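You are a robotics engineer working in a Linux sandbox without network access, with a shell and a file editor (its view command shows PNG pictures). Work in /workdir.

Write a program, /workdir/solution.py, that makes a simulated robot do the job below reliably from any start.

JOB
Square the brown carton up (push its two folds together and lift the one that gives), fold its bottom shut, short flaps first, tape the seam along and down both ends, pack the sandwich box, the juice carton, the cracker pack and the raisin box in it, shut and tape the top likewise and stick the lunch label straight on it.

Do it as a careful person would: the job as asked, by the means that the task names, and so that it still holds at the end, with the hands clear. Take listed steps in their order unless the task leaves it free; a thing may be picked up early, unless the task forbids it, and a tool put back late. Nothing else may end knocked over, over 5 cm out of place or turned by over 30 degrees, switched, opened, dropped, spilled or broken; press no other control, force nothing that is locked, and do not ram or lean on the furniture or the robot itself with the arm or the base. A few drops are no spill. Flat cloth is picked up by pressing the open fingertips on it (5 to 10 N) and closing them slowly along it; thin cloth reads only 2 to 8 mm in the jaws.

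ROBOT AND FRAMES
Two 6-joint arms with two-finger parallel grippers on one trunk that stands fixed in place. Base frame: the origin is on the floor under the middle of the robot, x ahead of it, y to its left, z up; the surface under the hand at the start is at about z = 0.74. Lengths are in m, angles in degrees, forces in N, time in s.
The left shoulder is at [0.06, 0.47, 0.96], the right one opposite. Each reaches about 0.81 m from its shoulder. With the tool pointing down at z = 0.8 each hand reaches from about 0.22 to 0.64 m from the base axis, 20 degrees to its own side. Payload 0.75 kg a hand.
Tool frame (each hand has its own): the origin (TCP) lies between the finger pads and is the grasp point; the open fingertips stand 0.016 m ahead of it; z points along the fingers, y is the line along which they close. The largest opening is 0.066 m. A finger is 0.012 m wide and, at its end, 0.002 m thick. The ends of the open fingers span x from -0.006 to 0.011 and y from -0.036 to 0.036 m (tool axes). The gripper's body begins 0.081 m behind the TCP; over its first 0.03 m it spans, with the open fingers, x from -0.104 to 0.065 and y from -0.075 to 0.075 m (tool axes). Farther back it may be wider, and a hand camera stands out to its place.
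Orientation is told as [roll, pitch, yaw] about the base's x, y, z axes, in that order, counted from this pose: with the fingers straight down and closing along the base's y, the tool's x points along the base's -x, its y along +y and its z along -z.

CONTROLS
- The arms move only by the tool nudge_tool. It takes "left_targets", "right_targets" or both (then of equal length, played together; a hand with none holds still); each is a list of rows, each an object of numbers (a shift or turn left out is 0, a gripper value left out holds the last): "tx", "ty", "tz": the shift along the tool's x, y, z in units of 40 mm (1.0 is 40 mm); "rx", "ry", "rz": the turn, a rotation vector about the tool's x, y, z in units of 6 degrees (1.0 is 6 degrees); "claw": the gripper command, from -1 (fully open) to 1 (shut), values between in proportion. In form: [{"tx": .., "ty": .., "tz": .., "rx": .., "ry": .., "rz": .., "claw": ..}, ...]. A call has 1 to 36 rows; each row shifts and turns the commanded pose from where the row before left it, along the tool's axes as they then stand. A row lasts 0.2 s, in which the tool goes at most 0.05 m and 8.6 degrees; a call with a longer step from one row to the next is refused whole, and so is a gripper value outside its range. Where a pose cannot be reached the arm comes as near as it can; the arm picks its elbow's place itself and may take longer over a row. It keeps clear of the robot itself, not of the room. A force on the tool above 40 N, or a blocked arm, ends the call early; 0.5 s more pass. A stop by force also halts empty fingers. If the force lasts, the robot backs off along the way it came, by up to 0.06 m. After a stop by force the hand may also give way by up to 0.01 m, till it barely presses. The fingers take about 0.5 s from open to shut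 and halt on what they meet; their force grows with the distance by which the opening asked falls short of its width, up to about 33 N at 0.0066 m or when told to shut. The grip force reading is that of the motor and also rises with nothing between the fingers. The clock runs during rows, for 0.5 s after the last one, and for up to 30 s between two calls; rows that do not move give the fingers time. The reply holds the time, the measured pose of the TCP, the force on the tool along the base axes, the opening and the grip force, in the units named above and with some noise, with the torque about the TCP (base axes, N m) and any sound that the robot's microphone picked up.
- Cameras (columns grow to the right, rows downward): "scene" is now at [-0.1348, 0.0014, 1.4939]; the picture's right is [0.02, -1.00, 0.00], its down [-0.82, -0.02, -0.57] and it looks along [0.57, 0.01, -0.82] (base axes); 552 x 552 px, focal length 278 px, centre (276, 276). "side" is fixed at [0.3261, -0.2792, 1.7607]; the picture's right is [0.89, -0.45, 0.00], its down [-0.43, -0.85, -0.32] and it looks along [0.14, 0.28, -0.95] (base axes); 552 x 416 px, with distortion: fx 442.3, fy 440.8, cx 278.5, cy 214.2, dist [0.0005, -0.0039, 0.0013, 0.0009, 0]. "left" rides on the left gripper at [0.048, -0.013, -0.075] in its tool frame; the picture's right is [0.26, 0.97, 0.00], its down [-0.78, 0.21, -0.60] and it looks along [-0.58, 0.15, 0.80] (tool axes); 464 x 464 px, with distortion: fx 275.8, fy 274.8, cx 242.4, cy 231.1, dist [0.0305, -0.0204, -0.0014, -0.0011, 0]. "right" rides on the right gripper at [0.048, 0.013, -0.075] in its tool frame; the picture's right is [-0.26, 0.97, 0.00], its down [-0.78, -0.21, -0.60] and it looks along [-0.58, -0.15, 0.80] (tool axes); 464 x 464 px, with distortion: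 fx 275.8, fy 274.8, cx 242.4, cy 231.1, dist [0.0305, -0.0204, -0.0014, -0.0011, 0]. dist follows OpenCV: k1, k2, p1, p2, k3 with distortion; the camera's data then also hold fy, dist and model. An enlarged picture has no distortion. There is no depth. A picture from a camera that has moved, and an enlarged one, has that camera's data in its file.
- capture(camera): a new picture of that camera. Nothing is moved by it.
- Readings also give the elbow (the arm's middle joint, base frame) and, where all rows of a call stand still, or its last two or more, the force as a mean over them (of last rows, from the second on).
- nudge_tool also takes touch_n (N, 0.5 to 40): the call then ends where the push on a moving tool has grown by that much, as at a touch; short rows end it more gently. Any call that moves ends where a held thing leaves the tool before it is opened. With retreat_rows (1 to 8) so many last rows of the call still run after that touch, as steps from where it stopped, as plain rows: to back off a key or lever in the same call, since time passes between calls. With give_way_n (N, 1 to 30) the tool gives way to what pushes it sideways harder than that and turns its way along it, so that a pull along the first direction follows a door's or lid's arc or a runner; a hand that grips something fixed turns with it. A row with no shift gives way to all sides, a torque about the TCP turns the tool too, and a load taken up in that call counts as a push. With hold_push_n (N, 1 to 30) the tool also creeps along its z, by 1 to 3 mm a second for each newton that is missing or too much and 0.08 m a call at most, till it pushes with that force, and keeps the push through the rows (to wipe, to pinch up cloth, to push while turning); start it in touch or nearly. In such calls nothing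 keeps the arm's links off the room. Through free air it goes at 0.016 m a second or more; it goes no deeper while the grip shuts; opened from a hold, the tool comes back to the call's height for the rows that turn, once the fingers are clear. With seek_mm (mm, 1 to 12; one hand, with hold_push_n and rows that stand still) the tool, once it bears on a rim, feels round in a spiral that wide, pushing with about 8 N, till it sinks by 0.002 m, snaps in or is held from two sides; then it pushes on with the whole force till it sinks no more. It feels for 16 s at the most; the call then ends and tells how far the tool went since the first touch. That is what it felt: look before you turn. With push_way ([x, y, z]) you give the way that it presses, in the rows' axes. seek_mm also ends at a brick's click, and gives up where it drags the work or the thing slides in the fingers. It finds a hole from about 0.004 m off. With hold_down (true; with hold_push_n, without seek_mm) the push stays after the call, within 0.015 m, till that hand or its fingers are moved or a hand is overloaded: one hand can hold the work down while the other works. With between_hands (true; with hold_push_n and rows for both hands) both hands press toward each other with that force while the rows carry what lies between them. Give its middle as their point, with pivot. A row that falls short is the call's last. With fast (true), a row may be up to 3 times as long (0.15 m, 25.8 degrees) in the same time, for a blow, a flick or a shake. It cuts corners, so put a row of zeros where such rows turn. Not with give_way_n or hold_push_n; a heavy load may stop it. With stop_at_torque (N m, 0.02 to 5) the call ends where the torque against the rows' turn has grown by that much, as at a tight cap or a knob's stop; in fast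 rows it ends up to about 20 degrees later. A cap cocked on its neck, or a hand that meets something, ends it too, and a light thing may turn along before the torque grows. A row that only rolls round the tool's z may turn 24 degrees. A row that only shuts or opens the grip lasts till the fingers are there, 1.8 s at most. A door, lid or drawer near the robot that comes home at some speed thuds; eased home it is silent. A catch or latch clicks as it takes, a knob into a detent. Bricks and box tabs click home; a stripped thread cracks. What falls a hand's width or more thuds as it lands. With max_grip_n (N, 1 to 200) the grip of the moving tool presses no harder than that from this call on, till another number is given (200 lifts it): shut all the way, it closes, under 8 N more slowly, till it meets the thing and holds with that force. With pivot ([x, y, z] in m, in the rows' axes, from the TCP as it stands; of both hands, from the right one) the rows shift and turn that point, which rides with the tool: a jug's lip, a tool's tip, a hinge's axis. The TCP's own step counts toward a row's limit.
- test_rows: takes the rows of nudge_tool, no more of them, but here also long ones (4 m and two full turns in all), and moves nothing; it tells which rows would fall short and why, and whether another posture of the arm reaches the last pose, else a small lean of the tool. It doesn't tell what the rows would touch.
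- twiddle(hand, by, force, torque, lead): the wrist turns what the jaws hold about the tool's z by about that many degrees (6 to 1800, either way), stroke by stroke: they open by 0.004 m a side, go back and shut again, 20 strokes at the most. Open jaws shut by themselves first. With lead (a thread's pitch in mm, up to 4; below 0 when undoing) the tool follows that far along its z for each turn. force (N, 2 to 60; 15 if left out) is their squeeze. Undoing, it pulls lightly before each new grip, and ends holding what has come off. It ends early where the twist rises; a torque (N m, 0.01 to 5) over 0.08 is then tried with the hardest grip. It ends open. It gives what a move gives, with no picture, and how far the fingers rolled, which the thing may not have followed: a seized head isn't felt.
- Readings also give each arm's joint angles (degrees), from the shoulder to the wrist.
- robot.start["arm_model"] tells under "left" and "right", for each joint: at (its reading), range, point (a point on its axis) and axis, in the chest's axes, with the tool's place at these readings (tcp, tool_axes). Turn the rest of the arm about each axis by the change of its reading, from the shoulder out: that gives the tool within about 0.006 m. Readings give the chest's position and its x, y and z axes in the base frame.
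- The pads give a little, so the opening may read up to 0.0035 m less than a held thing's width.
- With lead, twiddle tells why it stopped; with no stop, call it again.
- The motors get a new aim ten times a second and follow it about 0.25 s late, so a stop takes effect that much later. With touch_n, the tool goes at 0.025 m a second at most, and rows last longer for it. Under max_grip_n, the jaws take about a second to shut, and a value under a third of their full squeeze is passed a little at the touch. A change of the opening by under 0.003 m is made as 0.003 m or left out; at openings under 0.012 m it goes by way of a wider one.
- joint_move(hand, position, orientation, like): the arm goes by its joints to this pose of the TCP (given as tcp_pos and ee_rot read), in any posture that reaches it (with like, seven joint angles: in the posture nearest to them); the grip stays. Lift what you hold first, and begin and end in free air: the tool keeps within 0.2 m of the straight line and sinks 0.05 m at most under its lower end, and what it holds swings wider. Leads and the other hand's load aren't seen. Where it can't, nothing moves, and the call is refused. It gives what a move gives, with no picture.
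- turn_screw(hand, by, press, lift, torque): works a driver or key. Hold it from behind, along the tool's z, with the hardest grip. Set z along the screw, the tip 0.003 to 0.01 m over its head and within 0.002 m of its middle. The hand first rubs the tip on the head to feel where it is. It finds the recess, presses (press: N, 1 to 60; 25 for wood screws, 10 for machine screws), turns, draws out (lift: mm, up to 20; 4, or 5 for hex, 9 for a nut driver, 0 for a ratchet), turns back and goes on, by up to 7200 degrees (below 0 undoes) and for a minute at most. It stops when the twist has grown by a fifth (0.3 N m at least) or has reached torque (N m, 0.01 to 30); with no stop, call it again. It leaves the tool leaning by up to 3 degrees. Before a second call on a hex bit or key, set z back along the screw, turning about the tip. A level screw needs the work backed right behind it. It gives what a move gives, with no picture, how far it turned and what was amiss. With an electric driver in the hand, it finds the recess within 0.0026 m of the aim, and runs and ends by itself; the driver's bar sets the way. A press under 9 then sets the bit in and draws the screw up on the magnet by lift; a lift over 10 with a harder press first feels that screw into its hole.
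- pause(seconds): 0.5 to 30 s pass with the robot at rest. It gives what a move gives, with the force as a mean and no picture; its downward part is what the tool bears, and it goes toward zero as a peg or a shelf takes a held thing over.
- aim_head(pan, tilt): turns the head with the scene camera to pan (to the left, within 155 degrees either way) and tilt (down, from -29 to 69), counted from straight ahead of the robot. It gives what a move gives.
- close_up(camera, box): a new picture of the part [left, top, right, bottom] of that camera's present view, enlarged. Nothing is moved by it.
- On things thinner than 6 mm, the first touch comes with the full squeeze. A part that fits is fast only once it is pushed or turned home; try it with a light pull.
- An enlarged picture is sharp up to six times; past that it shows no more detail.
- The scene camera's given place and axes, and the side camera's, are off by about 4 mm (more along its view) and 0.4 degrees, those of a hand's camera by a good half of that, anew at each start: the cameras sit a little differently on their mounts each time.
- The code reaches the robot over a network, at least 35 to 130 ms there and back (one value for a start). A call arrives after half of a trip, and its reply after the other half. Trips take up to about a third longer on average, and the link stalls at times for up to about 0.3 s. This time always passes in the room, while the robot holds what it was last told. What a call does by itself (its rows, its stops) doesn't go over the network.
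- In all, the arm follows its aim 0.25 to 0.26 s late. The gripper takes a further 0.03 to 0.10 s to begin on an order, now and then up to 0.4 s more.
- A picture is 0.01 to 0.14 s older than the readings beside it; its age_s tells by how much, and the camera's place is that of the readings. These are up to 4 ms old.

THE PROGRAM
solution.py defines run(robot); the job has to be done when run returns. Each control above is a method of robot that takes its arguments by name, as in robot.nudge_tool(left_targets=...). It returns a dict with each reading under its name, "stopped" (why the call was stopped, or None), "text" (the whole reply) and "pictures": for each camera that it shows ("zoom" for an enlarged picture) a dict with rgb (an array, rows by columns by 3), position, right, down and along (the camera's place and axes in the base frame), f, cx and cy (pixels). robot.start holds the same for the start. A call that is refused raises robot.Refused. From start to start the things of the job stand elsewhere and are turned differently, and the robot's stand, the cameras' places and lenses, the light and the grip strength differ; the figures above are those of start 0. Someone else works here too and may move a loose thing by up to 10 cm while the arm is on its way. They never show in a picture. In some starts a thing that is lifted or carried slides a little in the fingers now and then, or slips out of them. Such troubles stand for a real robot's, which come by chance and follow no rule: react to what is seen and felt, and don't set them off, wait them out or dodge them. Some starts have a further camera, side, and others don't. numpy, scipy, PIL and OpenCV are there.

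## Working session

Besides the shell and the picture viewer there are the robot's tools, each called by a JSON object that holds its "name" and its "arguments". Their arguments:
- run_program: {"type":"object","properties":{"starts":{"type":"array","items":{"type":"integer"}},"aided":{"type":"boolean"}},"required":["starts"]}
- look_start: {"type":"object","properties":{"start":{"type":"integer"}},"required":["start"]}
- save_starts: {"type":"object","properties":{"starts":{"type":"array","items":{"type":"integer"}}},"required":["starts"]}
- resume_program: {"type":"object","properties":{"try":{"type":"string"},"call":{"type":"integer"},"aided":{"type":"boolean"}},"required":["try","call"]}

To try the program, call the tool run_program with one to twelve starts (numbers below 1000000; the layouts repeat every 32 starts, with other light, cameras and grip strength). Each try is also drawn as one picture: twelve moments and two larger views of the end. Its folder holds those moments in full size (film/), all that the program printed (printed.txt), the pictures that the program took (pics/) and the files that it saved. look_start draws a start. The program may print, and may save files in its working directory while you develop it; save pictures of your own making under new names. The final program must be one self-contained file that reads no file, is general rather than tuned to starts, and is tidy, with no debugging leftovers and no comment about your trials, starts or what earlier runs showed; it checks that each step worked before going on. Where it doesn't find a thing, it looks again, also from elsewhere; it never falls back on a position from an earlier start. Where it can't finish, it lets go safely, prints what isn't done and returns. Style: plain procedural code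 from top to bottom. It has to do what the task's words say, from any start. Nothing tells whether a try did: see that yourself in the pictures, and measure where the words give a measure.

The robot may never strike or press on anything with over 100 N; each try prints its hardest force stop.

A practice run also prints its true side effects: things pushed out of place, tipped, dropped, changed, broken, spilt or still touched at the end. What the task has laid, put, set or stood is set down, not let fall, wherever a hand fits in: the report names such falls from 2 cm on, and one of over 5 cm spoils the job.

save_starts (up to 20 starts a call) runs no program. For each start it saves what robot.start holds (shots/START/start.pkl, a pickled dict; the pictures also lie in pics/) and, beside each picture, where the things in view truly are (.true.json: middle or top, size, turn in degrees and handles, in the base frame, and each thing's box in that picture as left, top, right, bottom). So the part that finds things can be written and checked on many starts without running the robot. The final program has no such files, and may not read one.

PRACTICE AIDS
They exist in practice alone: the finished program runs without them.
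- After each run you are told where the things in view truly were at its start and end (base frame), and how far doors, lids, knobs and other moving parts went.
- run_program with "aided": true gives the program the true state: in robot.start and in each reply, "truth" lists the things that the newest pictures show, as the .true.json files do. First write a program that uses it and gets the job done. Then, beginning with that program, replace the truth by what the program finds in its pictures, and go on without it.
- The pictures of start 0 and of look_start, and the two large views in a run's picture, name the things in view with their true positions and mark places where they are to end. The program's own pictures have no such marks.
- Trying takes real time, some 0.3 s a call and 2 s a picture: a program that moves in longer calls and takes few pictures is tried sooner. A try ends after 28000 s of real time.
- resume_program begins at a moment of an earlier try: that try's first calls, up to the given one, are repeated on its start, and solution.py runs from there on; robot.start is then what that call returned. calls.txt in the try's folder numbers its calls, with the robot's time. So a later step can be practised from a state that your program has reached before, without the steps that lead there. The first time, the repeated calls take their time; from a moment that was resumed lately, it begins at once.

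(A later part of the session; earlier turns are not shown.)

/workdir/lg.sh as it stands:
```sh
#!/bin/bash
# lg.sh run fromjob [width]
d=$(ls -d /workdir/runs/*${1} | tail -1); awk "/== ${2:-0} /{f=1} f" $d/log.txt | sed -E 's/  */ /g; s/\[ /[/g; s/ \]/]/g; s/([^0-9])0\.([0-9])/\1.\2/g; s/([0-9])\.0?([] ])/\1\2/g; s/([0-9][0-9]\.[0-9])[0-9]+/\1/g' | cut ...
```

```bash
cd /workdir && ./lg.sh 068_start2 6 160 | head -90; echo ------; ./lg.sh 068_start5 17 160 | head -40; echo -----; ./lg.sh 068_start10 17 400 | head -40
```

```text
[176] == 6 tape_seam bottom up t=381 cpu=20
[177] seen bottom up [.331 -.096] [-28 2 88 90 54 53] .020 | m[.33 -.097 .866] y-29 t90 bbf=53 fbf=52 ftf=2 lbf=88 rbf=88 rw=88
[177] here 1.098
[182] gun 16 [1.125 -2.437 0] .976
[185] gun width .028
[194] gun 0 [.75 -3 0] .967
[197] gun width .022
[201] held [47.2 -.005 .017] .603 .022
[203] confirm [1 1 0] 131
[207] free [.562 -.25 .381]
[208] heard: rip
[209] heard: rip
[210] heard: rip
[212] heard: rip
[213] bear -2.700 [-4.3 -4.3 -.6]
[215] heard: rip
[221] bear .100 [4 2.6 10.1]
[223] heard: rip, rip, rip, rip
[227] heard: rip
[229] down roller [-120 -10 -18] lean 55 skew -2 al 43 side 3 F [-15 7 -4] m [.328 -.096]
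[232] heard: rip
[233] heard: rip
[234] down roller [-120 -13 -55] lean 53 skew -3 al 43 side 6 F [-8 -1 1] m [.328 -.096]
[236] heard: snap
[246] seen bottom up [.331 -.094] [-28 4 92 90 88 56] .100 | m[.329 -.096 .866] y-28 t90 bbf=90 fbf=90 ftf=1 lbf=90 rbf=90 rw=88
[247] seen bottom up [.331 -.094] [-28 4 92 90 88 56] .100 | m[.329 -.096 .866] y-28 t90 bbf=90 fbf=90 ftf=1 lbf=90 rbf=90 rw=88
[247] here 1.266
[252] gun 8 [.937 -2.625 0] .978
[255] gun width .023
[264] gun 0 [.937 -3 0] .971
[267] gun width .022
[271] held [45.7 -.003 .004] .607 .022
[273] confirm [0 1 0] 160
[277] free [-.039 .233 1.122]
[278] heard: rip
[279] heard: rip
[282] heard: rip
[283] bear -3.500 [-3.5 -4.5 -.1]
[285] heard: rip
[291] bear -.400 [2.6 -.3 6.3]
[293] heard: rip, rip, rip, rip
[297] heard: rip
[299] down roller [-120 -11 -28] lean 52 skew -4 al 41 side 6 F [-15 8 -4] m [.326 -.095]
[302] heard: rip
[304] down roller [-118 -14 -59] lean 52 skew -5 al 40 side 6 F [-8 1 1] m [.326 -.094]
[306] heard: snap
[316] seen bottom up [.331 -.093] [-28 4 92 91 86 56] .100 | m[.329 -.095 .866] y-28 t90 bbf=90 fbf=90 lbf=90 rbf=90 rw=88
[317] seen bottom up [.331 -.093] [-28 4 92 90 85 56] .100 | m[.329 -.095 .866] y-28 t90 bbf=90 fbf=90 lbf=90 rbf=90 rw=88
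[317] here 1.266
[322] gun 0 [.75 -3 0] .971
[325] gun width .022
[329] held [45.7 -.003 .008] .611 .022
[331] confirm [0 0 0] 38
[335] free [-.779 1.348 .44]
[336] heard: rip
[337] heard: rip
[338] heard: rip
[340] heard: rip
[341] bear -4.100 [-3.3 -4.1 .7]
[343] heard: rip
[349] bear .300 [2.8 2.2 9.8]
[351] heard: rip, rip, rip, rip
[355] heard: rip
[357] down roller [-119 -11 -27] lean 52 skew -4 al 41 side 6 F [-13 9 -4] m [.326 -.093]
[360] heard: rip
[362] down roller [-120 -14 -60] lean 51 skew -4 al 41 side 7 F [-7 -0 2] m [.326 -.093]
[364] heard: snap
[374] seen bottom up [.331 -.092] [-28 4 92 90 88 56] .100 | m[.329 -.093 .866] y-28 t90 bbf=90 fbf=90 lbf=90 rbf=90 rw=88
[375] seen bottom up [.331 -.092] [-28 4 92 90 88 58] .100 | m[.329 -.093 .866] y-28 t90 bbf=90 fbf=90 lbf=90 rbf=90 rw=88
[375] here 1.266
[380] gun 0 [1.312 -5.812 0] .965
[383] gun width .022
[387] held [45.2 -.001 .005] .618 .022
[389] confirm [0 0 0] 160
[393] free [-1.669 .673 .391]
[394] heard: rip
[395] heard: rip, rip
[398] heard: rip
[399] bear -1.500 [-1.4 -2.2 2]
[401] heard: rip
[407] bear .400 [4 3 9.4]
[409] heard: rip, rip, rip, rip
[413] heard: rip
[415] down roller [-119 -11 -24] lean 53 skew -3 al 41 side 5 F [-14 9 -4] m [.326 -.093]
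[419] heard: rip
[420] down roller [-120 -15 -57] lean 52 skew -5 al 40 side 6 F [-7 -0 2] m [.326 -.093]
[422] heard: snap
[432] seen bottom up [.33 -.092] [-26 4 92 90 91 56] .110 | m[.328 -.093 .866] y-28 t90 bbf=90 fbf=90 lbf=90 rbf=90 rw=88
[433] seen bottom up [.33 -.092] [-26 4 92 90 91 56] .110 | m[.328 -.093 .866] y-28 t90 bbf=90 fbf=90 lbf=90 rbf=90 rw=88
[433] here 1.950
------
[467] == 17 stick_label t=957 cpu=47
[469] seen upright [.338 -.072] [-34 -2 90 90 88 91] .030 | m[.344 -.071 .792] y-33 t90 btf=90 rtf=90
[469] here 2.939
[476] label [1 3 0] .000 .584
[482] confirm [1 0 0] 27
[485] laid | m[.344 -.071 .792] y-33 t90 bbf=90 btf=90 fbf=90 ftf=90 lbf=90 ltf=90 lw=87 rtf=90 F [1 0 0] [-3 -1 11]
[485] label [2 -35 65] yaw -1 1 n485
[490] seen upright [.338 -.072] [-34 -2 89 90 88 85] .030 | m[.344 -.071 .792] y-33 t90 btf=90 rtf=90
[490] here 2.939
[491] label at [-.004 -.036 -0] label [-3 -34 53] yaw -1 0 n491
[513] seen upright [.333 -.071] [-30 -2 89 90 89 85] .030 | m[.339 -.07 .792] y-30 t90 btf=90 rtf=90
[513] here 37.7
[513] place [.345 -.075 -32.5] 1.320
[520] right hand out of reach, approached as far as the arm can: row 3 (row 3: the arm would meet the robot's body; short by .011 m and .0 degrees)
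[520] TROUBLE a hand was stopped: out of reach
[533] seen upright [.333 -.071] [-30 -2 89 90 90 86] .030 | m[.339 -.07 .792] y-30 t90 btf=90 rtf=90
[533] here 37.7
[533] place [.345 -.075 -32.5] 1.320
[540] right hand out of reach, approached as far as the arm can: row 3 (row 3: the arm would meet the robot's body; short by .011 m and .0 degrees)
[540] TROUBLE a hand was stopped: out of reach
[553] seen upright [.333 -.071] [-30 -2 89 90 90 85] .030 | m[.339 -.07 .792] y-30 t90 btf=90 rtf=90
[553] here 37.7
[553] place [.345 -.075 -32.5] 1.320
[560] right hand out of reach, approached as far as the arm can: row 3 (row 3: the arm would meet the robot's body; short by .013 m and .0 degrees)
[560] TROUBLE a hand was stopped: out of reach
[573] seen upright [.333 -.071] [-30 -2 89 90 90 85] .030 | m[.339 -.07 .792] y-30 t90 btf=90 rtf=90
[573] here 37.7
[573] place [.345 -.075 -32.5] 1.320
[580] right hand out of reach, approached as far as the arm can: row 3 (row 3: the arm would meet the robot's body; short by .011 m and .0 degrees)
[580] TROUBLE a hand was stopped: out of reach
[598] == end t=1221 cpu=56
-----
[458] == 17 stick_label t=904 cpu=54
[460] seen upright [.4 -.045] [-31 -1 89 90 88 87] .050 | m[.397 -.048 .792] y-31 t90 btf=90
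[460] here 7.624
[468] label [5 1 0] .500 .571
[477] confirm [0 0 0] 0
[480] laid | m[.397 -.048 .792] y-32 t90 bbf=90 btf=90 fbf=90 ftf=90 lbf=90 ltf=90 lw=88 rtf=90 F [1 -1 -0] [-2 -1 10]
[480] label [1 -34 65] yaw 1 1 n480
[482] SLOW nudge_tool 81 {'right_targets': [{'tx': .06278376746542418, 'ty': -.05391513654856667, 'tz': -.2126186784093186, 'rx': .006778136318274469, 'ry': .050932416446660335, 'rz': .08967274952722741}, {'tx': -.00034344384772199397, 'ty': -.09456390543440284, 'tz': -.11724741558184473, 'rx': .001956008637922031, 'ry': .0016108011651598452, 'rz': .0057374898174648616}, {'tx': -.00044447877491587
[483] SLOW nudge_tool 107 {'right_targets': [{'tx': .05003276075848639, 'ty': .3798384691124515, 'tz': -.6431082218631715, 'rx': .07182443799999656, 'ry': .11787532032690733, 'rz': .14632695458928746}, {'tx': .003823465844556538, 'ty': .16733673162638318, 'tz': -.4564280343815223, 'rx': .004183331090063954, 'ry': -.013112642841328395, 'rz': .023393356985634394}, {'tx': .0027168115973105118, 'ty': 
[484] SLOW nudge_tool 548 {'right_targets': [{'tx': -.7594617021096842, 'ty': .3081433272425239, 'tz': .21509232125341177, 'rx': .0012627062451254945, 'ry': -.6459932752975858, 'rz': .7948294186699227}, {'tx': -.6326225116195624, 'ty': .3717784321704227, 'tz': .1453950260976556, 'rx': .03837406858931451, 'ry': -.5182515771485093, 'rz': .9181813413366355}, {'tx': -.5715677956304903, 'ty': .41547834
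[484] TROUBLE a hand was stopped: the controller broke the call off; the robot may have moved
[485] SLOW joint_move 89 {'hand': 'left', 'position': [.19499074700063473, .4301850878329943, 1.0490303268649426], 'orientation': [.9422785302962614, 6.741395504281761, -22.2], 'like': [18.4, -37.6, .0, 125.0, -1.4040718189622243, 99.2, -3.9994410236762503]}
[486] SLOW nudge_tool 145 {'left_targets': [{'tx': .0, 'ty': .0, 'tz': .0, 'rx': .0, 'ry': .0, 'rz': .0, 'claw': .5454545454545454}, {'tx': .0, 'ty': .0, 'tz': .0, 'rx': .0, 'ry': .0, 'rz': .0, 'claw': .5454545454545454}, {'tx': .0, 'ty': .0, 'tz': .0, 'rx': .0, 'ry': .0, 'rz': .0, 'claw': .5454545454545454}], 'max_grip_n': 200}
[487] SLOW nudge_tool 237 {'left_targets': [{'tx': -.006114418193228962, 'ty': .005042348052694229, 'tz': -.23667364629669724, 'rx': .013502703258431385, 'ry': .18614874933550185, 'rz': -.002836502635836385}, {'tx': .010673789207506177, 'ty': .00474464636547026, 'tz': -.27345147773778805, 'rx': .0044828954897036775, 'ry': .047853324008758406, 'rz': -.005335996955828787}, {'tx': .026839778194190457
[488] SLOW joint_move 307 {'hand': 'right', 'position': [.28623021267741533, -.008987520044841255, .9418770903976048], 'orientation': [50.6, 4.023964952774025, -120.7], 'like': [80.5, 42.9, .0, 60.6, -47.6, 94.7, -152.8]}
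[489] SLOW nudge_tool 182 {'right_targets': [{'tx': .0, 'ty': .0, 'tz': .0, 'rx': .0, 'ry': .0, 'rz': .0, 'claw': .18181818181818188}, {'tx': .0, 'ty': .0, 'tz': .0, 'rx': .0, 'ry': .0, 'rz': .0, 'claw': .18181818181818188}, {'tx': .0, 'ty': .0, 'tz': .0, 'rx': .0, 'ry': .0, 'rz': .0, 'claw': .18181818181818188}], 'max_grip_n': 200}
[490] SLOW nudge_tool 178 {'right_targets': [{'tx': -.005567970274269231, 'ty': .16020392509510833, 'tz': -.22692451099740515, 'rx': -.005049144142250272, 'ry': -.013280737649715886, 'rz': -.008509106631280768}, {'tx': .0018050737655030047, 'ty': .1679694032074021, 'tz': -.21289551755545283, 'rx': .0010726408654082224, 'ry': -.011288416994150752, 'rz': .013353029981777516}, {'tx': .001425834602898
[491] SLOW nudge_tool 136 {'left_targets': [{'tx': .024878067650482106, 'ty': -.016541400386212348, 'tz': .6378830471272533, 'rx': .007252092852811926, 'ry': -.14854116232808737, 'rz': .04159147308922856}, {'tx': -.05809759287460839, 'ty': -.01092274275946876, 'tz': .610673880574016, 'rx': .020129051564574903, 'ry': .009505081283841166, 'rz': .023579829289955872}, {'tx': -.04788588966293924, 'ty':
[492] SLOW nudge_tool 558 {'right_targets': [{'tx': -.6975182590043607, 'ty': .23380045703493044, 'tz': .26432112156291027, 'rx': .026115628647502474, 'ry': -.5986268200934355, 'rz': .6668383707155329}, {'tx': -.5826044559225205, 'ty': .30527262949116557, 'tz': .194294943491417, 'rx': .05328345547030763, 'ry': -.44357573402136813, 'rz': .8242121039533705}, {'tx': -.5313896965106453, 'ty': .3367475
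[493] SLOW joint_move 249 {'hand': 'right', 'position': [.27275448748799663, -.004980835738215825, 1.004036449143412], 'orientation': [50.4, 4.245367527690322, -121.5], 'like': [81.9, 41.4, .0, 51.2, -48.3, 103.4, -159.3]}
[494] SLOW nudge_tool 549 {'right_targets': [{'tx': -.7278779936203735, 'ty': .2390508071308939, 'tz': .2566744908385717, 'rx': .027151877382231637, 'ry': -.6111125637751689, 'rz': .6777549129206233}, {'tx': -.6061674639726529, 'ty': .32217153907387125, 'tz': .20146507006574627, 'rx': .05409431383881052, 'ry': -.46317683843434665, 'rz': .864769691666084}, {'tx': -.5577423141186213, 'ty': .36205897
[494] TROUBLE a hand was stopped: the controller broke the call off; the robot may have moved
[495] SLOW joint_move 118 {'hand': 'left', 'position': [.19561172996752635, .4311655388979573, 1.0460771072148538], 'orientation': [.7252314798889015, 6.5537413751335585, -22.7], 'like': [17.8, -37.6, .0, 125.6, -1.2998779218108811, 98.5, -5.100027420317037]}
[496] SLOW nudge_tool 173 {'left_targets': [{'tx': .0, 'ty': .0, 'tz': .0, 'rx': .0, 'ry': .0, 'rz': .0, 'claw': .09090909090909094}, {'tx': .0, 'ty': .0, 'tz': .0, 'rx': .0, 'ry': .0, 'rz': .0, 'claw': .09090909090909094}, {'tx': .0, 'ty': .0, 'tz': .0, 'rx': .0, 'ry': .0, 'rz': .0, 'claw': .09090909090909094}], 'max_grip_n': 200}
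[497] SLOW nudge_tool 217 {'left_targets': [{'tx': -.0007097100206704714, 'ty': .004629345673181117, 'tz': -.24181321212776802, 'rx': .01583409549400526, 'ry': .1701393376908196, 'rz': -.003884658112035502}, {'tx': .005496619593062709, 'ty': .00459091943728382, 'tz': -.26834930362207743, 'rx': .006746074428792712, 'ry': .06288413607664974, 'rz': -.00548651557510437}, {'tx': .026152794714785817, 't
[498] SLOW joint_move 315 {'hand': 'right', 'position': [.27344598891424765, -.005810402868464806, 1.0168862231426123], 'orientation': [49.8, 5.898701094295729, -121.8], 'like': [81.8, 40.1, .0, 50.8, -48.3, 103.5, -159.1]}
[499] SLOW nudge_tool 159 {'right_targets': [{'tx': .0, 'ty': .0, 'tz': .0, 'rx': .0, 'ry': .0, 'rz': .0, 'claw': -.2727272727272725}, {'tx': .0, 'ty': .0, 'tz': .0, 'rx': .0, 'ry': .0, 'rz': .0, 'claw': -.2727272727272725}, {'tx': .0, 'ty': .0, 'tz': .0, 'rx': .0, 'ry': .0, 'rz': .0, 'claw': -.2727272727272725}], 'max_grip_n': 200}
[500] SLOW nudge_tool 206 {'right_targets': [{'tx': -.002898762164035753, 'ty': .06099753490455942, 'tz': -.1556144053803748, 'rx': -.0384136857643314, 'ry': -.07409039761316598, 'rz': -.07354186698217685}, {'tx': .010971365469218262, 'ty': .0320564528563939, 'tz': -.11621234000205552, 'rx': -.04721637092465993, 'ry': -.08701921825852693, 'rz': -.07584111978933224}, {'tx': .003899600927530557, 'ty
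[501] SLOW nudge_tool 171 {'left_targets': [{'tx': .02992039713325873, 'ty': -.02972177017597721, 'tz': .6134601017400546, 'rx': -.010781554278452623, 'ry': -.13680778154626996, 'rz': -.01142648714879664}, {'tx': -.05283179418975443, 'ty': -.019657446546315203, 'tz': .5864153692473254, 'rx': .005021785940522148, 'ry': .021192729117586295, 'rz': .0010298327290715027}, {'tx': -.04382448229503994, 't
[502] SLOW nudge_tool 554 {'right_targets': [{'tx': -.7040013617072375, 'ty': .5051679027422354, 'tz': .15051213587940745, 'rx': -.06243053308696036, 'ry': -.5166905922750021, 'rz': .48623104252025257}, {'tx': -.5634914945349739, 'ty': .28551819694116987, 'tz': .24628982749574616, 'rx': -.03290729100753793, 'ry': -.43450146025218944, 'rz': .6460453406655406}, {'tx': -.5027911743754294, 'ty': .2827
[503] SLOW joint_move 276 {'hand': 'right', 'position': [.25975123228951147, -.0036121077891794195, 1.0808577163636768], 'orientation': [49.5, 6.42265211066077, -122.5], 'like': [83.2, 43.0, .0, 33.2, -51.8, 114.2, -169.2]}
[504] SLOW nudge_tool 552 {'right_targets': [{'tx': -.6735128156113704, 'ty': .261641917014485, 'tz': .28379544422479264, 'rx': -.14490031934356362, 'ry': -.6299338751567833, 'rz': .33836458998615765}, {'tx': -.5617348614112454, 'ty': .28251752825060583, 'tz': .24205113544165857, 'rx': -.024339087384968525, 'ry': -.4333827375570933, 'rz': .65553990772172}, {'tx': -.5029532981645972, 'ty': .2828435
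[504] TROUBLE a hand was stopped: the controller broke the call off; the robot may have moved
[505] SLOW joint_move 116 {'hand': 'left', 'position': [.19397780898410918, .43143516384697195, 1.0461580757663325], 'orientation': [.7664952531823355, 6.7661921877280085, -22.3], 'like': [17.9, -37.8, .0, 125.7, -1.3010491986668924, 98.8, -4.599862779668516]}
[506] SLOW nudge_tool 163 {'left_targets': [{'tx': .0, 'ty': .0, 'tz': .0, 'rx': .0, 'ry': .0, 'rz': .0, 'claw': -.36363636363636354}, {'tx': .0, 'ty': .0, 'tz': .0, 'rx': .0, 'ry': .0, 'rz': .0, 'claw': -.36363636363636354}, {'tx': .0, 'ty': .0, 'tz': .0, 'rx': .0, 'ry': .0, 'rz': .0, 'claw': -.36363636363636354}], 'max_grip_n': 200}
[507] SLOW nudge_tool 252 {'left_targets': [{'tx': -.001628744757270958, 'ty': .004649454856912902, 'tz': -.24087310473159207, 'rx': .01471891769757065, 'ry': .1748757243279684, 'rz': -.003767355718614071}, {'tx': .008456825584391797, 'ty': .004450945903397344, 'tz': -.2709664129538258, 'rx': .005680549973434687, 'ry': .055763627196341904, 'rz': -.005634460462109842}, {'tx': .026843689219821113, '
[508] SLOW joint_move 289 {'hand': 'right', 'position': [.25994006578990314, -.006845271853946164, 1.0941955664662393], 'orientation': [48.6, 8.000922415267448, -122.7], 'like': [83.1, 41.4, .0, 33.1, -51.6, 114.1, -169.1]}
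[509] SLOW nudge_tool 204 {'right_targets': [{'tx': .0, 'ty': .0, 'tz': .0, 'rx': .0, 'ry': .0, 'rz': .0, 'claw': -.7272727272727273}, {'tx': .0, 'ty': .0, 'tz': .0, 'rx': .0, 'ry': .0, 'rz': .0, 'claw': -.7272727272727273}, {'tx': .0, 'ty': .0, 'tz': .0, 'rx': .0, 'ry': .0, 'rz': .0, 'claw': -.7272727272727273}], 'max_grip_n': 200}
[510] SLOW nudge_tool 145 {'left_targets': [{'tx': .014716576788296017, 'ty': -.02508682973772591, 'tz': .6134357180800947, 'rx': -.009822338873655455, 'ry': -.14855181252074653, 'rz': .02114704050819762}, {'tx': -.06718955218590072, 'ty': -.01779824531317958, 'tz': .5855832251206091, 'rx': .004367720517394993, 'ry': .009944067149296963, 'rz': .017950378024342326}, {'tx': -.057194579455697635, 'ty
[511] SLOW nudge_tool 564 {'right_targets': [{'tx': -.6665781806827803, 'ty': .258724171974119, 'tz': .2810169595433021, 'rx': -.1456630396998663, 'ry': -.6295141026414688, 'rz': .3479723524773078}, {'tx': -.5546981850054921, 'ty': .2807716147536963, 'tz': .2386683920493372, 'rx': -.027111161175998072, 'ry': -.43303632457941804, 'rz': .6615191389107647}, {'tx': -.49626246156333376, 'ty': .28147194
```

```bash
cd /workdir && for s in 2 5 10 11 15 3; do echo "#### $s"; grep -E "TROUBLE|STOP|SLOW|==.*end|out of reach" runs/068_start$s/log.txt | cut -c1-170; done
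```

```text
#### 2
[563] == end t=1040 cpu=43
#### 5
[242] == 7 lay_on_end  t=505 cpu=22
[520] right hand out of reach, approached as far as the arm can: row 3 (row 3: the arm would meet the robot's body; short by 0.011 m and 0.0 degrees)
[520] TROUBLE a hand was stopped: out of reach
[540] right hand out of reach, approached as far as the arm can: row 3 (row 3: the arm would meet the robot's body; short by 0.011 m and 0.0 degrees)
[540] TROUBLE a hand was stopped: out of reach
[560] right hand out of reach, approached as far as the arm can: row 3 (row 3: the arm would meet the robot's body; short by 0.013 m and 0.0 degrees)
[560] TROUBLE a hand was stopped: out of reach
[580] right hand out of reach, approached as far as the arm can: row 3 (row 3: the arm would meet the robot's body; short by 0.011 m and 0.0 degrees)
[580] TROUBLE a hand was stopped: out of reach
[598] == end t=1221 cpu=56
#### 10
[230] == 7 lay_on_end  t=478 cpu=27
[482] SLOW nudge_tool 81 {'right_targets': [{'tx': 0.06278376746542418, 'ty': -0.05391513654856667, 'tz': -0.2126186784093186, 'rx': 0.006778136318274469, 'ry': 0.0509324
[483] SLOW nudge_tool 107 {'right_targets': [{'tx': 0.05003276075848639, 'ty': 0.3798384691124515, 'tz': -0.6431082218631715, 'rx': 0.07182443799999656, 'ry': 0.117875320
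[484] SLOW nudge_tool 548 {'right_targets': [{'tx': -0.7594617021096842, 'ty': 0.3081433272425239, 'tz': 0.21509232125341177, 'rx': 0.0012627062451254945, 'ry': -0.645993
[484] TROUBLE a hand was stopped: the controller broke the call off; the robot may have moved
[485] SLOW joint_move 89 {'hand': 'left', 'position': [0.19499074700063473, 0.4301850878329943, 1.0490303268649426], 'orientation': [0.9422785302962614, 6.741395504281761
[486] SLOW nudge_tool 145 {'left_targets': [{'tx': 0.0, 'ty': 0.0, 'tz': 0.0, 'rx': 0.0, 'ry': 0.0, 'rz': 0.0, 'claw': 0.5454545454545454}, {'tx': 0.0, 'ty': 0.0, 'tz': 0
[487] SLOW nudge_tool 237 {'left_targets': [{'tx': -0.006114418193228962, 'ty': 0.005042348052694229, 'tz': -0.23667364629669724, 'rx': 0.013502703258431385, 'ry': 0.1861
[488] SLOW joint_move 307 {'hand': 'right', 'position': [0.28623021267741533, -0.008987520044841255, 0.9418770903976048], 'orientation': [50.60144348742773, 4.02396495277
[489] SLOW nudge_tool 182 {'right_targets': [{'tx': 0.0, 'ty': 0.0, 'tz': 0.0, 'rx': 0.0, 'ry': 0.0, 'rz': 0.0, 'claw': 0.18181818181818188}, {'tx': 0.0, 'ty': 0.0, 'tz':
[490] SLOW nudge_tool 178 {'right_targets': [{'tx': -0.005567970274269231, 'ty': 0.16020392509510833, 'tz': -0.22692451099740515, 'rx': -0.005049144142250272, 'ry': -0.01
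[491] SLOW nudge_tool 136 {'left_targets': [{'tx': 0.024878067650482106, 'ty': -0.016541400386212348, 'tz': 0.6378830471272533, 'rx': 0.007252092852811926, 'ry': -0.14854
[492] SLOW nudge_tool 558 {'right_targets': [{'tx': -0.6975182590043607, 'ty': 0.23380045703493044, 'tz': 0.26432112156291027, 'rx': 0.026115628647502474, 'ry': -0.598626
[493] SLOW joint_move 249 {'hand': 'right', 'position': [0.27275448748799663, -0.004980835738215825, 1.004036449143412], 'orientation': [50.489874349809845, 4.24536752769
[494] SLOW nudge_tool 549 {'right_targets': [{'tx': -0.7278779936203735, 'ty': 0.2390508071308939, 'tz': 0.2566744908385717, 'rx': 0.027151877382231637, 'ry': -0.61111256
[494] TROUBLE a hand was stopped: the controller broke the call off; the robot may have moved
[495] SLOW joint_move 118 {'hand': 'left', 'position': [0.19561172996752635, 0.4311655388979573, 1.0460771072148538], 'orientation': [0.7252314798889015, 6.55374137513355
[496] SLOW nudge_tool 173 {'left_targets': [{'tx': 0.0, 'ty': 0.0, 'tz': 0.0, 'rx': 0.0, 'ry': 0.0, 'rz': 0.0, 'claw': 0.09090909090909094}, {'tx': 0.0, 'ty': 0.0, 'tz': 
[497] SLOW nudge_tool 217 {'left_targets': [{'tx': -0.0007097100206704714, 'ty': 0.004629345673181117, 'tz': -0.24181321212776802, 'rx': 0.01583409549400526, 'ry': 0.1701
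[498] SLOW joint_move 315 {'hand': 'right', 'position': [0.27344598891424765, -0.005810402868464806, 1.0168862231426123], 'orientation': [49.825244095896345, 5.8987010942
[499] SLOW nudge_tool 159 {'right_targets': [{'tx': 0.0, 'ty': 0.0, 'tz': 0.0, 'rx': 0.0, 'ry': 0.0, 'rz': 0.0, 'claw': -0.2727272727272725}, {'tx': 0.0, 'ty': 0.0, 'tz':
[500] SLOW nudge_tool 206 {'right_targets': [{'tx': -0.002898762164035753, 'ty': 0.06099753490455942, 'tz': -0.1556144053803748, 'rx': -0.0384136857643314, 'ry': -0.07409
[501] SLOW nudge_tool 171 {'left_targets': [{'tx': 0.02992039713325873, 'ty': -0.02972177017597721, 'tz': 0.6134601017400546, 'rx': -0.010781554278452623, 'ry': -0.136807
[502] SLOW nudge_tool 554 {'right_targets': [{'tx': -0.7040013617072375, 'ty': 0.5051679027422354, 'tz': 0.15051213587940745, 'rx': -0.06243053308696036, 'ry': -0.5166905
[503] SLOW joint_move 276 {'hand': 'right', 'position': [0.25975123228951147, -0.0036121077891794195, 1.0808577163636768], 'orientation': [49.54595642300027, 6.4226521106
[504] SLOW nudge_tool 552 {'right_targets': [{'tx': -0.6735128156113704, 'ty': 0.261641917014485, 'tz': 0.28379544422479264, 'rx': -0.14490031934356362, 'ry': -0.62993387
[504] TROUBLE a hand was stopped: the controller broke the call off; the robot may have moved
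[505] SLOW joint_move 116 {'hand': 'left', 'position': [0.19397780898410918, 0.43143516384697195, 1.0461580757663325], 'orientation': [0.7664952531823355, 6.7661921877280
[506] SLOW nudge_tool 163 {'left_targets': [{'tx': 0.0, 'ty': 0.0, 'tz': 0.0, 'rx': 0.0, 'ry': 0.0, 'rz': 0.0, 'claw': -0.36363636363636354}, {'tx': 0.0, 'ty': 0.0, 'tz':
[507] SLOW nudge_tool 252 {'left_targets': [{'tx': -0.001628744757270958, 'ty': 0.004649454856912902, 'tz': -0.24087310473159207, 'rx': 0.01471891769757065, 'ry': 0.17487
[508] SLOW joint_move 289 {'hand': 'right', 'position': [0.25994006578990314, -0.006845271853946164, 1.0941955664662393], 'orientation': [48.610366853964415, 8.0009224152
[509] SLOW nudge_tool 204 {'right_targets': [{'tx': 0.0, 'ty': 0.0, 'tz': 0.0, 'rx': 0.0, 'ry': 0.0, 'rz': 0.0, 'claw': -0.7272727272727273}, {'tx': 0.0, 'ty': 0.0, 'tz':
[510] SLOW nudge_tool 145 {'left_targets': [{'tx': 0.014716576788296017, 'ty': -0.02508682973772591, 'tz': 0.6134357180800947, 'rx': -0.009822338873655455, 'ry': -0.14855
[511] SLOW nudge_tool 564 {'right_targets': [{'tx': -0.6665781806827803, 'ty': 0.258724171974119, 'tz': 0.2810169595433021, 'rx': -0.1456630396998663, 'ry': -0.6295141026
[512] SLOW joint_move 298 {'hand': 'right', 'position': [0.2604686752867019, -0.010458511367488217, 1.1066840352880234], 'orientation': [47.94630734675927, 9.408272705824
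[513] SLOW nudge_tool 585 {'right_targets': [{'tx': -0.6587987989729233, 'ty': 0.25318301219028966, 'tz': 0.2792657593969433, 'rx': -0.14334337317620044, 'ry': -0.6258044
[513] TROUBLE a hand was stopped: the controller broke the call off; the robot may have moved
[514] SLOW joint_move 114 {'hand': 'left', 'position': [0.19451019850534143, 0.4312657518851261, 1.046311418999402], 'orientation': [0.7898159145612631, 6.469528296399691
[515] SLOW nudge_tool 189 {'left_targets': [{'tx': 0.0, 'ty': 0.0, 'tz': 0.0, 'rx': 0.0, 'ry': 0.0, 'rz': 0.0, 'claw': -0.8181818181818181}, {'tx': 0.0, 'ty': 0.0, 'tz': 
[516] SLOW nudge_tool 240 {'left_targets': [{'tx': -0.0025799158056274457, 'ty': 0.004729317019038457, 'tz': -0.24042313177985913, 'rx': 0.014759846588002808, 'ry': 0.175
[517] SLOW joint_move 311 {'hand': 'right', 'position': [0.26076822574189124, -0.014906718319307156, 1.1203094486099268], 'orientation': [47.19719585815919, 10.9272143647
[518] SLOW nudge_tool 188 {'right_targets': [{'tx': 0.0, 'ty': 0.0, 'tz': 0.0, 'rx': 0.0, 'ry': 0.0, 'rz': 0.0, 'claw': -1.0}, {'tx': 0.0, 'ty': 0.0, 'tz': 0.0, 'rx': 0.0
[519] SLOW nudge_tool 150 {'left_targets': [{'tx': 0.021195312187856398, 'ty': -0.02572082298056788, 'tz': 0.6151356127060306, 'rx': -0.00842187811344379, 'ry': -0.132319
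[520] SLOW nudge_tool 570 {'right_targets': [{'tx': -0.6502942601824689, 'ty': 0.2488109595036383, 'tz': 0.2779734971771017, 'rx': -0.14392034012960167, 'ry': -0.62253030
[521] SLOW joint_move 353 {'hand': 'right', 'position': [0.2619714833362006, -0.019352166338970925, 1.1336923415264593], 'orientation': [46.45422020628406, 12.52662406339
[522] SLOW nudge_tool 570 {'right_targets': [{'tx': -0.6454719690761868, 'ty': 0.24893842011025663, 'tz': 0.2762855290101197, 'rx': -0.1521423951300402, 'ry': -0.62599829
[522] TROUBLE a hand was stopped: the controller broke the call off; the robot may have moved
[523] SLOW joint_move 142 {'hand': 'left', 'position': [0.19409376640419557, 0.43077734582087235, 1.046235396368367], 'orientation': [0.7026474437911039, 6.27441749085108
[524] SLOW nudge_tool 158 {'left_targets': [{'tx': 0.0, 'ty': 0.0, 'tz': 0.0, 'rx': 0.0, 'ry': 0.0, 'rz': 0.0, 'claw': -1.0}, {'tx': 0.0, 'ty': 0.0, 'tz': 0.0, 'rx': 0.0,
[525] SLOW nudge_tool 264 {'left_targets': [{'tx': -0.0034683402812286, 'ty': 0.00455454237825108, 'tz': -0.23998524530775944, 'rx': 0.015000148733420692, 'ry': 0.1771337
[526] SLOW joint_move 317 {'hand': 'right', 'position': [0.2620922064195688, -0.02421119933468969, 1.1460323530088075], 'orientation': [45.67570315813929, 13.959171292945
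[527] SLOW nudge_tool 183 {'right_targets': [{'tx': 0.0, 'ty': 0.0, 'tz': 0.0, 'rx': 0.0, 'ry': 0.0, 'rz': 0.0, 'claw': -1.0}, {'tx': 0.0, 'ty': 0.0, 'tz': 0.0, 'rx': 0.0
[528] SLOW nudge_tool 183 {'left_targets': [{'tx': 0.02094328616785318, 'ty': -0.016450270034272362, 'tz': 0.6147475212348474, 'rx': -0.016948337021268568, 'ry': -0.12092
[529] SLOW nudge_tool 572 {'right_targets': [{'tx': -0.6372423734062572, 'ty': 0.24354442743798882, 'tz': 0.2750417627433245, 'rx': -0.15035400637248705, 'ry': -0.6218044
[530] SLOW joint_move 143 {'hand': 'left', 'position': [0.1941954272843463, 0.42868964243222035, 1.0470858990212433], 'orientation': [0.8038162893264268, 6.44105584938615
[531] SLOW nudge_tool 161 {'left_targets': [{'tx': 0.0, 'ty': 0.0, 'tz': 0.0, 'rx': 0.0, 'ry': 0.0, 'rz': 0.0, 'claw': -1.0}, {'tx': 0.0, 'ty': 0.0, 'tz': 0.0, 'rx': 0.0,
[532] SLOW nudge_tool 142 {'left_targets': [{'tx': -0.0037921614226841586, 'ty': 0.0044849769676914095, 'tz': -0.23933632979406425, 'rx': 0.011993171257926816, 'ry': 0.17
[537] == end t=1077 cpu=64
#### 11
[180] STOP stopped in row 5 (right hand): the force on the tool passed its limit at 40 N (the readings are from after the stop); the commande
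[180] TROUBLE a hand was stopped: stopped in row 5 (right hand): the force on the tool passed its limit at 40 N (the reading
[261] == 7 lay_on_end  t=514 cpu=23
[537] == end t=1037 cpu=51
#### 15
[231] == 7 lay_on_end  t=464 cpu=23
[428] TROUBLE the tape gun does not hang as it should
[550] == end t=1050 cpu=54
#### 3
[317] == 7 lay_on_end  t=630 cpu=34
[559] SLOW nudge_tool 72 {'right_targets': [{'tx': 0.06074134251569705, 'ty': -0.07003334181643725, 'tz': -0.21260452458049997, 'rx': 0.015687355344584934, 'ry': 0.052532
[560] SLOW nudge_tool 124 {'right_targets': [{'tx': 0.049797068096743315, 'ty': 0.3423416367906344, 'tz': -0.6598093662453093, 'rx': 0.09098687280749733, 'ry': 0.13029157
[561] SLOW nudge_tool 567 {'right_targets': [{'tx': -0.773601302052126, 'ty': 0.3922174564569403, 'tz': 0.24534450459156712, 'rx': -0.05603451542813979, 'ry': -0.67149597
[561] TROUBLE a hand was stopped: the controller broke the call off; the robot may have moved
[562] SLOW joint_move 115 {'hand': 'left', 'position': [0.19274176338456842, 0.42921027560392766, 1.0488364884820927], 'orientation': [-0.7310781651336464, 6.714985509494
[563] SLOW nudge_tool 186 {'left_targets': [{'tx': 0.0, 'ty': 0.0, 'tz': 0.0, 'rx': 0.0, 'ry': 0.0, 'rz': 0.0, 'claw': 0.5454545454545454}, {'tx': 0.0, 'ty': 0.0, 'tz': 0
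[564] SLOW nudge_tool 264 {'left_targets': [{'tx': -1.1150393363517432e-05, 'ty': -0.0008278940709316142, 'tz': -0.24109907703230682, 'rx': 0.01344590013337027, 'ry': 0.1
[565] SLOW joint_move 266 {'hand': 'right', 'position': [0.22041391901236923, 0.005723214420869635, 0.9342773295774353], 'orientation': [47.700610901864614, 3.16671537970
[566] SLOW nudge_tool 305 {'right_targets': [{'tx': 0.0, 'ty': 0.0, 'tz': 0.0, 'rx': 0.0, 'ry': 0.0, 'rz': 0.0, 'claw': 0.18181818181818188}, {'tx': 0.0, 'ty': 0.0, 'tz':
[567] SLOW nudge_tool 258 {'right_targets': [{'tx': -0.005516428984464802, 'ty': 0.15044387455120936, 'tz': -0.23390002634719942, 'rx': -0.005473800337794804, 'ry': -0.00
[568] SLOW nudge_tool 191 {'left_targets': [{'tx': 0.03643766714416822, 'ty': -0.011073033817394842, 'tz': 0.6289386120614128, 'rx': 0.0026287293841036467, 'ry': -0.11693
[569] SLOW nudge_tool 302 {'right_targets': [{'tx': -0.701004188255504, 'ty': 0.32782102943292163, 'tz': 0.28175159601488053, 'rx': -0.01711371296755915, 'ry': -0.5931055
[594] == end t=1165 cpu=73
```

```bash
cd /workdir; cat t6.py; ls runs/068_start10 runs/068_start10/film; ls runs/068_start10/pics | tail -8; tail -62 runs/068_start10/calls.txt | cut -c1-150 | head -24
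```

```text
from off import *
run=sys.argv[1]; a,b=map(int,sys.argv[2:4]); hs=sys.argv[4:] or HANDS
R,_,(head,offset,mount)=rec(run)
for n,sent,aim,r in R:
    if a<=n<=b:
        for h in hs:
            q=np.delete(r[h+'_joint angles'],2)+offset[h]; p,M=forward(h,q); pa=forward(h,aim[h])[0]
            print(n,h[0],'tip',(p+0.016*M[:,2]).round(3),'d',((p-pa)*1000).round(),'F',np.round(r[h+'_ft_force']),'q',q.round().astype(int),'body',round(gap_to(placed((p,M),GRIPPER),BODY)*1000))
runs/068_start10:
calls.txt
ck0.pkl
ck1.pkl
ck10.pkl
ck11.pkl
ck12.pkl
ck13.pkl
ck14.pkl
ck15.pkl
ck16.pkl
ck17.pkl
ck2.pkl
ck3.pkl
ck4.pkl
ck5.pkl
ck6.pkl
ck7.pkl
ck8.pkl
ck9.pkl
film
film.png
log.txt
pics
printed.txt
rec.pkl
solution.py

runs/068_start10/film:
00_0s.png
01_42s.png
02_86s.png
03_111s.png
04_163s.png
05_256s.png
06_354s.png
07_491s.png
08_678s.png
09_795s.png
10_937s.png
11_1077s.png
513_zoom.json
513_zoom.png
518_right.json
518_right.png
528_zoom.json
528_zoom.png
531_zoom.json
531_zoom.png
466 919.2 s nudge_tool
467 920.4 s nudge_tool
468 920.4 s capture
469 922.4 s nudge_tool
470 924.0 s nudge_tool
471 926.6 s nudge_tool
472 929.4 s nudge_tool
473 937.4 s nudge_tool
474 942.0 s nudge_tool
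475 943.6 s joint_move
476 948.8 s nudge_tool
477 948.8 s close_up
478 950.3 s nudge_tool
479 953.7 s nudge_tool
480 953.8 s close_up
481 955.2 s nudge_tool
482 956.7 s nudge_tool
483 957.9 s nudge_tool
484 964.9 s joint_move
485 966.2 s nudge_tool
486 968.0 s nudge_tool
487 970.3 s joint_move
488 971.9 s nudge_tool
489 973.7 s nudge_tool
```

View /workdir/runs/068_start10/film.png

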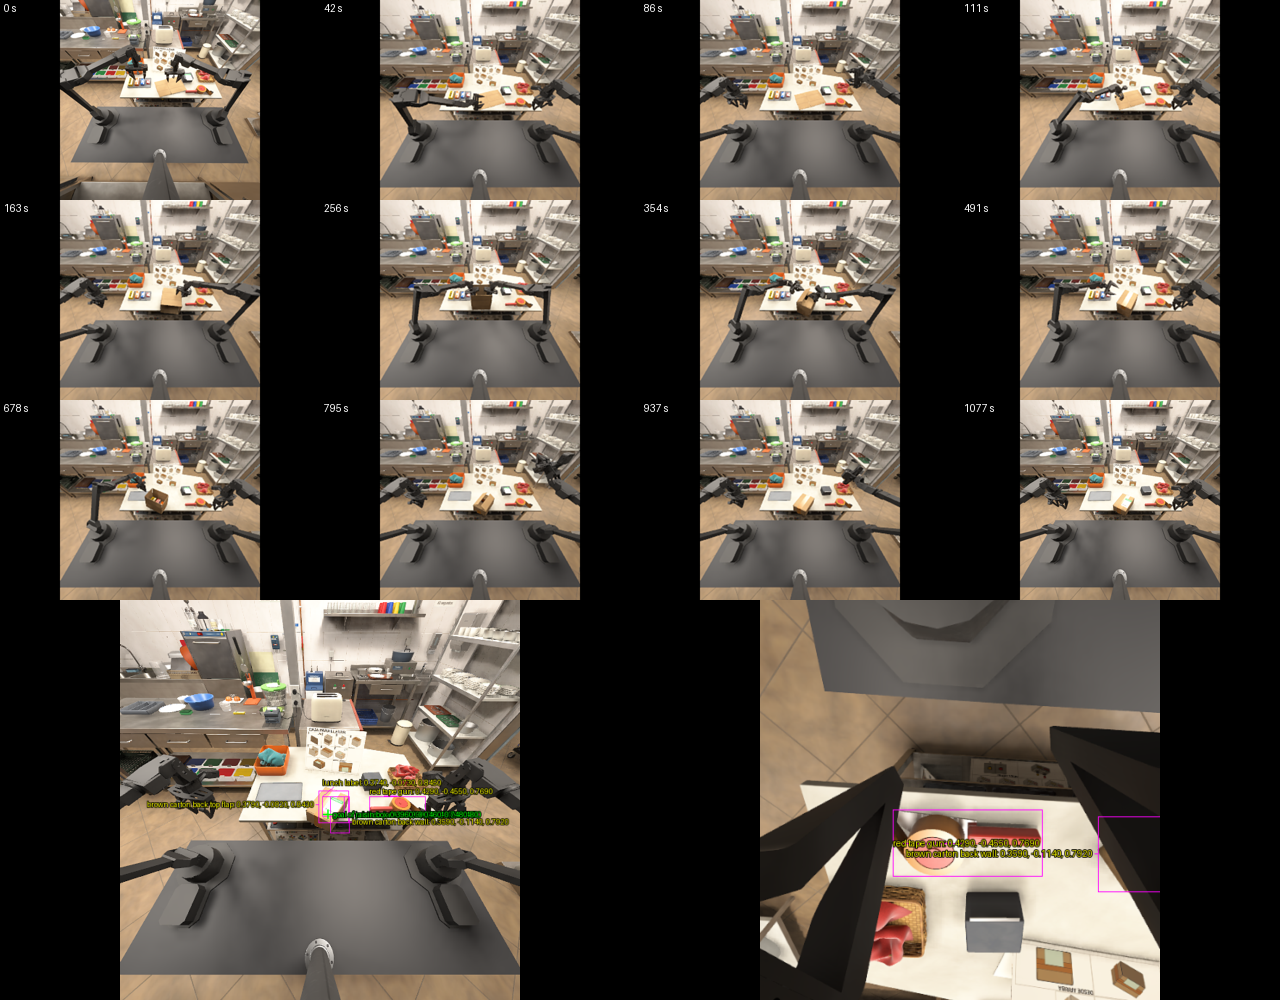

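```bash
cd /workdir && for r in 066_start6 066_start1 067_start12 068_start5 068_start11 068_start15 068_start3 068_start10; do echo "## $r"; grep -E "laid|label|broke" runs/$r/log.txt | cut -c1-60,120-200 | head -6; n=$(grep " laid " runs/$r/log.txt | head -1 | sed -E 's/^\[([0-9]+)\].*/\1/'); python3 t6.py $r $((n-1)) $((n+3)) right; done 2>&1 | sed -E 's/  */ /g'
```

```text
## 066_start6
[528] == 17 stick_label t=1034 cpu=59
[536] label [-0.5 0.5 0. ] 0.000 0.656
[545] laid | m[ 0.359 -0.046 0.792] y-28.0 t90 bbf=90 btf] [-2. 6. 10.]
[545] label [ 4. -32. 65.] yaw 0.0 1 n545
[549] TROUBLE a hand was stopped: the controller broke the c
[559] TROUBLE a hand was stopped: the controller broke the c
544 r tip [ 0.306 -0.055 0.86 ] d [ 1. -0. 6.] F [-2. 6. 10.] q [ 78 40 80 -48 81 -147] body 26
546 r tip [ 0.305 -0.055 0.855] d [-1. 0. 1.] F [-0. 1. 3.] q [ 78 40 80 -47 80 -147] body 24
547 r tip [ 0.279 -0.042 0.854] d [ 0. -1. 0.] F [ -2. -10. 2.] q [ 81 42 77 -45 83 -146] body 22
548 r tip [ 0.252 -0.028 0.903] d [ 0. -2. -1.] F [ 0. 0. -6.] q [ 85 40 71 -44 91 -150] body 55
## 066_start1
[450] == 17 stick_label t=896 cpu=50
[459] label [-4. 0.5 0. ] -0.500 0.711
[468] laid | m[ 0.353 -0.042 0.792] y-29.0 t90 bbf=90 btf] [-3. 3. 13.]
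[468] label [ 6. -32. 65.] yaw -1.0 2 n468
[475] label at [-0.001 -0.034 -0. ] label [ 2. -33. 53.]
[498] label at [ 0.001 -0.032 -2.375] label [ 1. -32. 53.]
467 r tip [ 0.299 -0.052 0.863] d [1. 0. 8.] F [-3. 3. 13.] q [ 79 41 78 -46 84 -147] body 29
469 r tip [ 0.297 -0.051 0.855] d [-0. 1. 1.] F [-1. -1. 3.] q [ 79 41 78 -45 83 -147] body 24
470 r tip [ 0.272 -0.038 0.856] d [ 2. -1. 2.] F [ -1. -11. 2.] q [ 82 43 75 -44 86 -146] body 24
471 r tip [ 0.246 -0.022 0.903] d [ 1. 1. -1.] F [ 0. 2. -4.] q [ 85 42 67 -43 94 -150] body 53
## 067_start12
[450] == 17 stick_label t=910 cpu=56
[459] label [2. 3. 0.] 0.000 0.598
[468] laid | m[ 0.334 -0.066 0.792] y-34.0 t90 bbf=90 btf-2. 4. 12.]
[468] label [ 1. -34. 65.] yaw 0.0 2 n468
[474] label at [-0.006 -0.033 -3. ] label [ -4. -34. 53.]
[497] label at [-0.007 -0.036 0.75 ] label [ -2. -34. 53.]
467 r tip [ 0.28 -0.065 0.86 ] d [-0. 1. 6.] F [-2. 4. 12.] q [ 80 41 79 -44 87 -143] body 27
469 r tip [ 0.281 -0.065 0.861] d [1. 1. 7.] F [-0. -4. 0.] q [ 80 41 79 -44 87 -143] body 27
470 r tip [ 0.255 -0.049 0.856] d [-0. 1. 2.] F [ -1. -12. 3.] q [ 83 43 75 -42 89 -142] body 14
471 r tip [ 0.229 -0.033 0.901] d [-1. 0. -3.] F [ 0. 0. -6.] q [ 86 42 67 -41 97 -146] body 44
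## 068_start5
[467] == 17 stick_label t=957 cpu=47
[476] label [1. 3. 0.] 0.000 0.584
[485] laid | m[ 0.344 -0.071 0.792] y-33.0 t90 bbf=90 btf-3. -1. 11.]
[485] label [ 2. -35. 65.] yaw -1.0 1 n485
[491] label at [-0.004 -0.036 -0. ] label [ -3. -34. 53.]
484 r tip [ 0.284 -0.073 0.861] d [1. 1. 7.] F [-3. -1. 11.] q [ 80 39 81 -44 85 -142] body 29
486 r tip [ 0.282 -0.073 0.856] d [-1. 1. 2.] F [-0. 1. 4.] q [ 80 39 82 -43 85 -142] body 25
487 r tip [ 0.258 -0.057 0.856] d [1. 0. 2.] F [ -2. -12. 1.] q [ 83 41 78 -42 88 -142] body 16
488 r tip [ 0.233 -0.04 0.904] d [0. 1. 0.] F [-0. -0. -5.] q [ 86 40 70 -41 96 -146] body 48
## 068_start11
[486] == 17 stick_label t=945 cpu=47
[496] label [2. 0. 0.] 0.250 0.752
[508] laid | m[ 0.347 -0.05 0.792] y-30.0 t90 bbf=90 btf] [-2. 3. 12.]
[508] label [ 2. -29. 65.] yaw 1.0 1 n508
[514] label at [-0.006 -0.03 0.5 ] label [ -2. -29. 53.]
[537] label at [-0.005 -0.029 -1. ] label [ -2. -29. 53.]
507 r tip [ 0.296 -0.058 0.861] d [ 0. -0. 7.] F [-2. 3. 12.] q [ 79 40 79 -46 83 -146] body 28
509 r tip [ 0.296 -0.059 0.862] d [ 0. -1. 7.] F [ 0. -2. 0.] q [ 79 40 79 -46 84 -146] body 28
510 r tip [ 0.27 -0.044 0.855] d [ 1. -1. 1.] F [ -2. -12. 1.] q [ 82 42 76 -44 86 -145] body 21
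511 r tip [ 0.243 -0.029 0.903] d [ 0. -0. -1.] F [-0. 0. -5.] q [ 85 41 69 -43 94 -149] body 52
## 068_start15
[499] == 17 stick_label t=962 cpu=50
[509] label [1. 0. 0.] 1.125 0.796
[520] laid | m[ 0.369 -0.048 0.792] y-30.0 t90 bbf=90 btf] [-3. 5. 12.]
[520] label [ -5. -32. 65.] yaw 1.0 1 n520
[527] label at [-0.013 -0.03 -2. ] label [ -9. -32. 53.]
[550] label at [-0.012 -0.034 2. ] label [-10. -31. 53.]
519 r tip [ 0.317 -0.052 0.861] d [-0. 0. 7.] F [-3. 5. 12.] q [ 77 42 76 -47 83 -149] body 31
521 r tip [ 0.316 -0.051 0.855] d [-1. 1. 1.] F [-0. 2. 4.] q [ 77 42 76 -46 82 -149] body 27
522 r tip [ 0.291 -0.039 0.856] d [ 0. -1. 2.] F [ -2. -13. 2.] q [ 80 44 74 -45 85 -148] body 24
523 r tip [ 0.264 -0.024 0.9 ] d [-0. -1. -4.] F [ 1. 1. -6.] q [ 83 42 67 -44 93 -151] body 58
## 068_start3
[539] == 17 stick_label t=1071 cpu=66
[548] label [5. 1. 0.] -0.500 0.800
[557] laid | m[ 0.338 -0.03 0.792] y-30.0 t90 bbf=90 btf] [-2. 7. 9.]
[557] label [ -4. -35. 65.] yaw 1.0 2 n557
[561] TROUBLE a hand was stopped: the controller broke the c
[571] label at [-0.012 -0.035 0.25 ] label [ -9. -36. 53.]
556 r tip [ 0.281 -0.036 0.858] d [-2. 1. 3.] F [-2. 7. 9.] q [ 81 44 73 -45 86 -147] body 25
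558 r tip [ 0.281 -0.036 0.858] d [-2. 1. 4.] F [ 0. -3. 1.] q [ 81 44 73 -45 86 -147] body 24
559 r tip [ 0.256 -0.021 0.856] d [-1. 1. 2.] F [ -0. -11. 2.] q [ 84 46 69 -43 89 -146] body 15
560 r tip [ 0.23 -0.006 0.903] d [-1. 1. -1.] F [-0. 1. -3.] q [ 87 45 61 -42 98 -151] body 45
## 068_start10
[458] == 17 stick_label t=904 cpu=54
[468] label [5. 1. 0.] 0.500 0.571
[480] laid | m[ 0.397 -0.048 0.792] y-32.0 t90 bbf=90 btf] [-2. -1. 10.]
[480] label [ 1. -34. 65.] yaw 1.0 1 n480
[484] TROUBLE a hand was stopped: the controller broke the c
[494] TROUBLE a hand was stopped: the controller broke the c
479 r tip [ 0.345 -0.05 0.859] d [ 0. -1. 5.] F [-2. -1. 10.] q [ 74 45 71 -47 84 -151] body 51
481 r tip [ 0.344 -0.048 0.855] d [-1. 1. 1.] F [ 0. -1. 3.] q [ 74 45 71 -46 83 -151] body 48
482 r tip [ 0.32 -0.032 0.856] d [1. 2. 2.] F [ -1. -11. 1.] q [ 77 47 67 -45 86 -151] body 31
483 r tip [ 0.293 -0.018 0.903] d [-1. 0. -1.] F [ 0. 2. -4.] q [ 80 45 61 -44 94 -154] body 72
```

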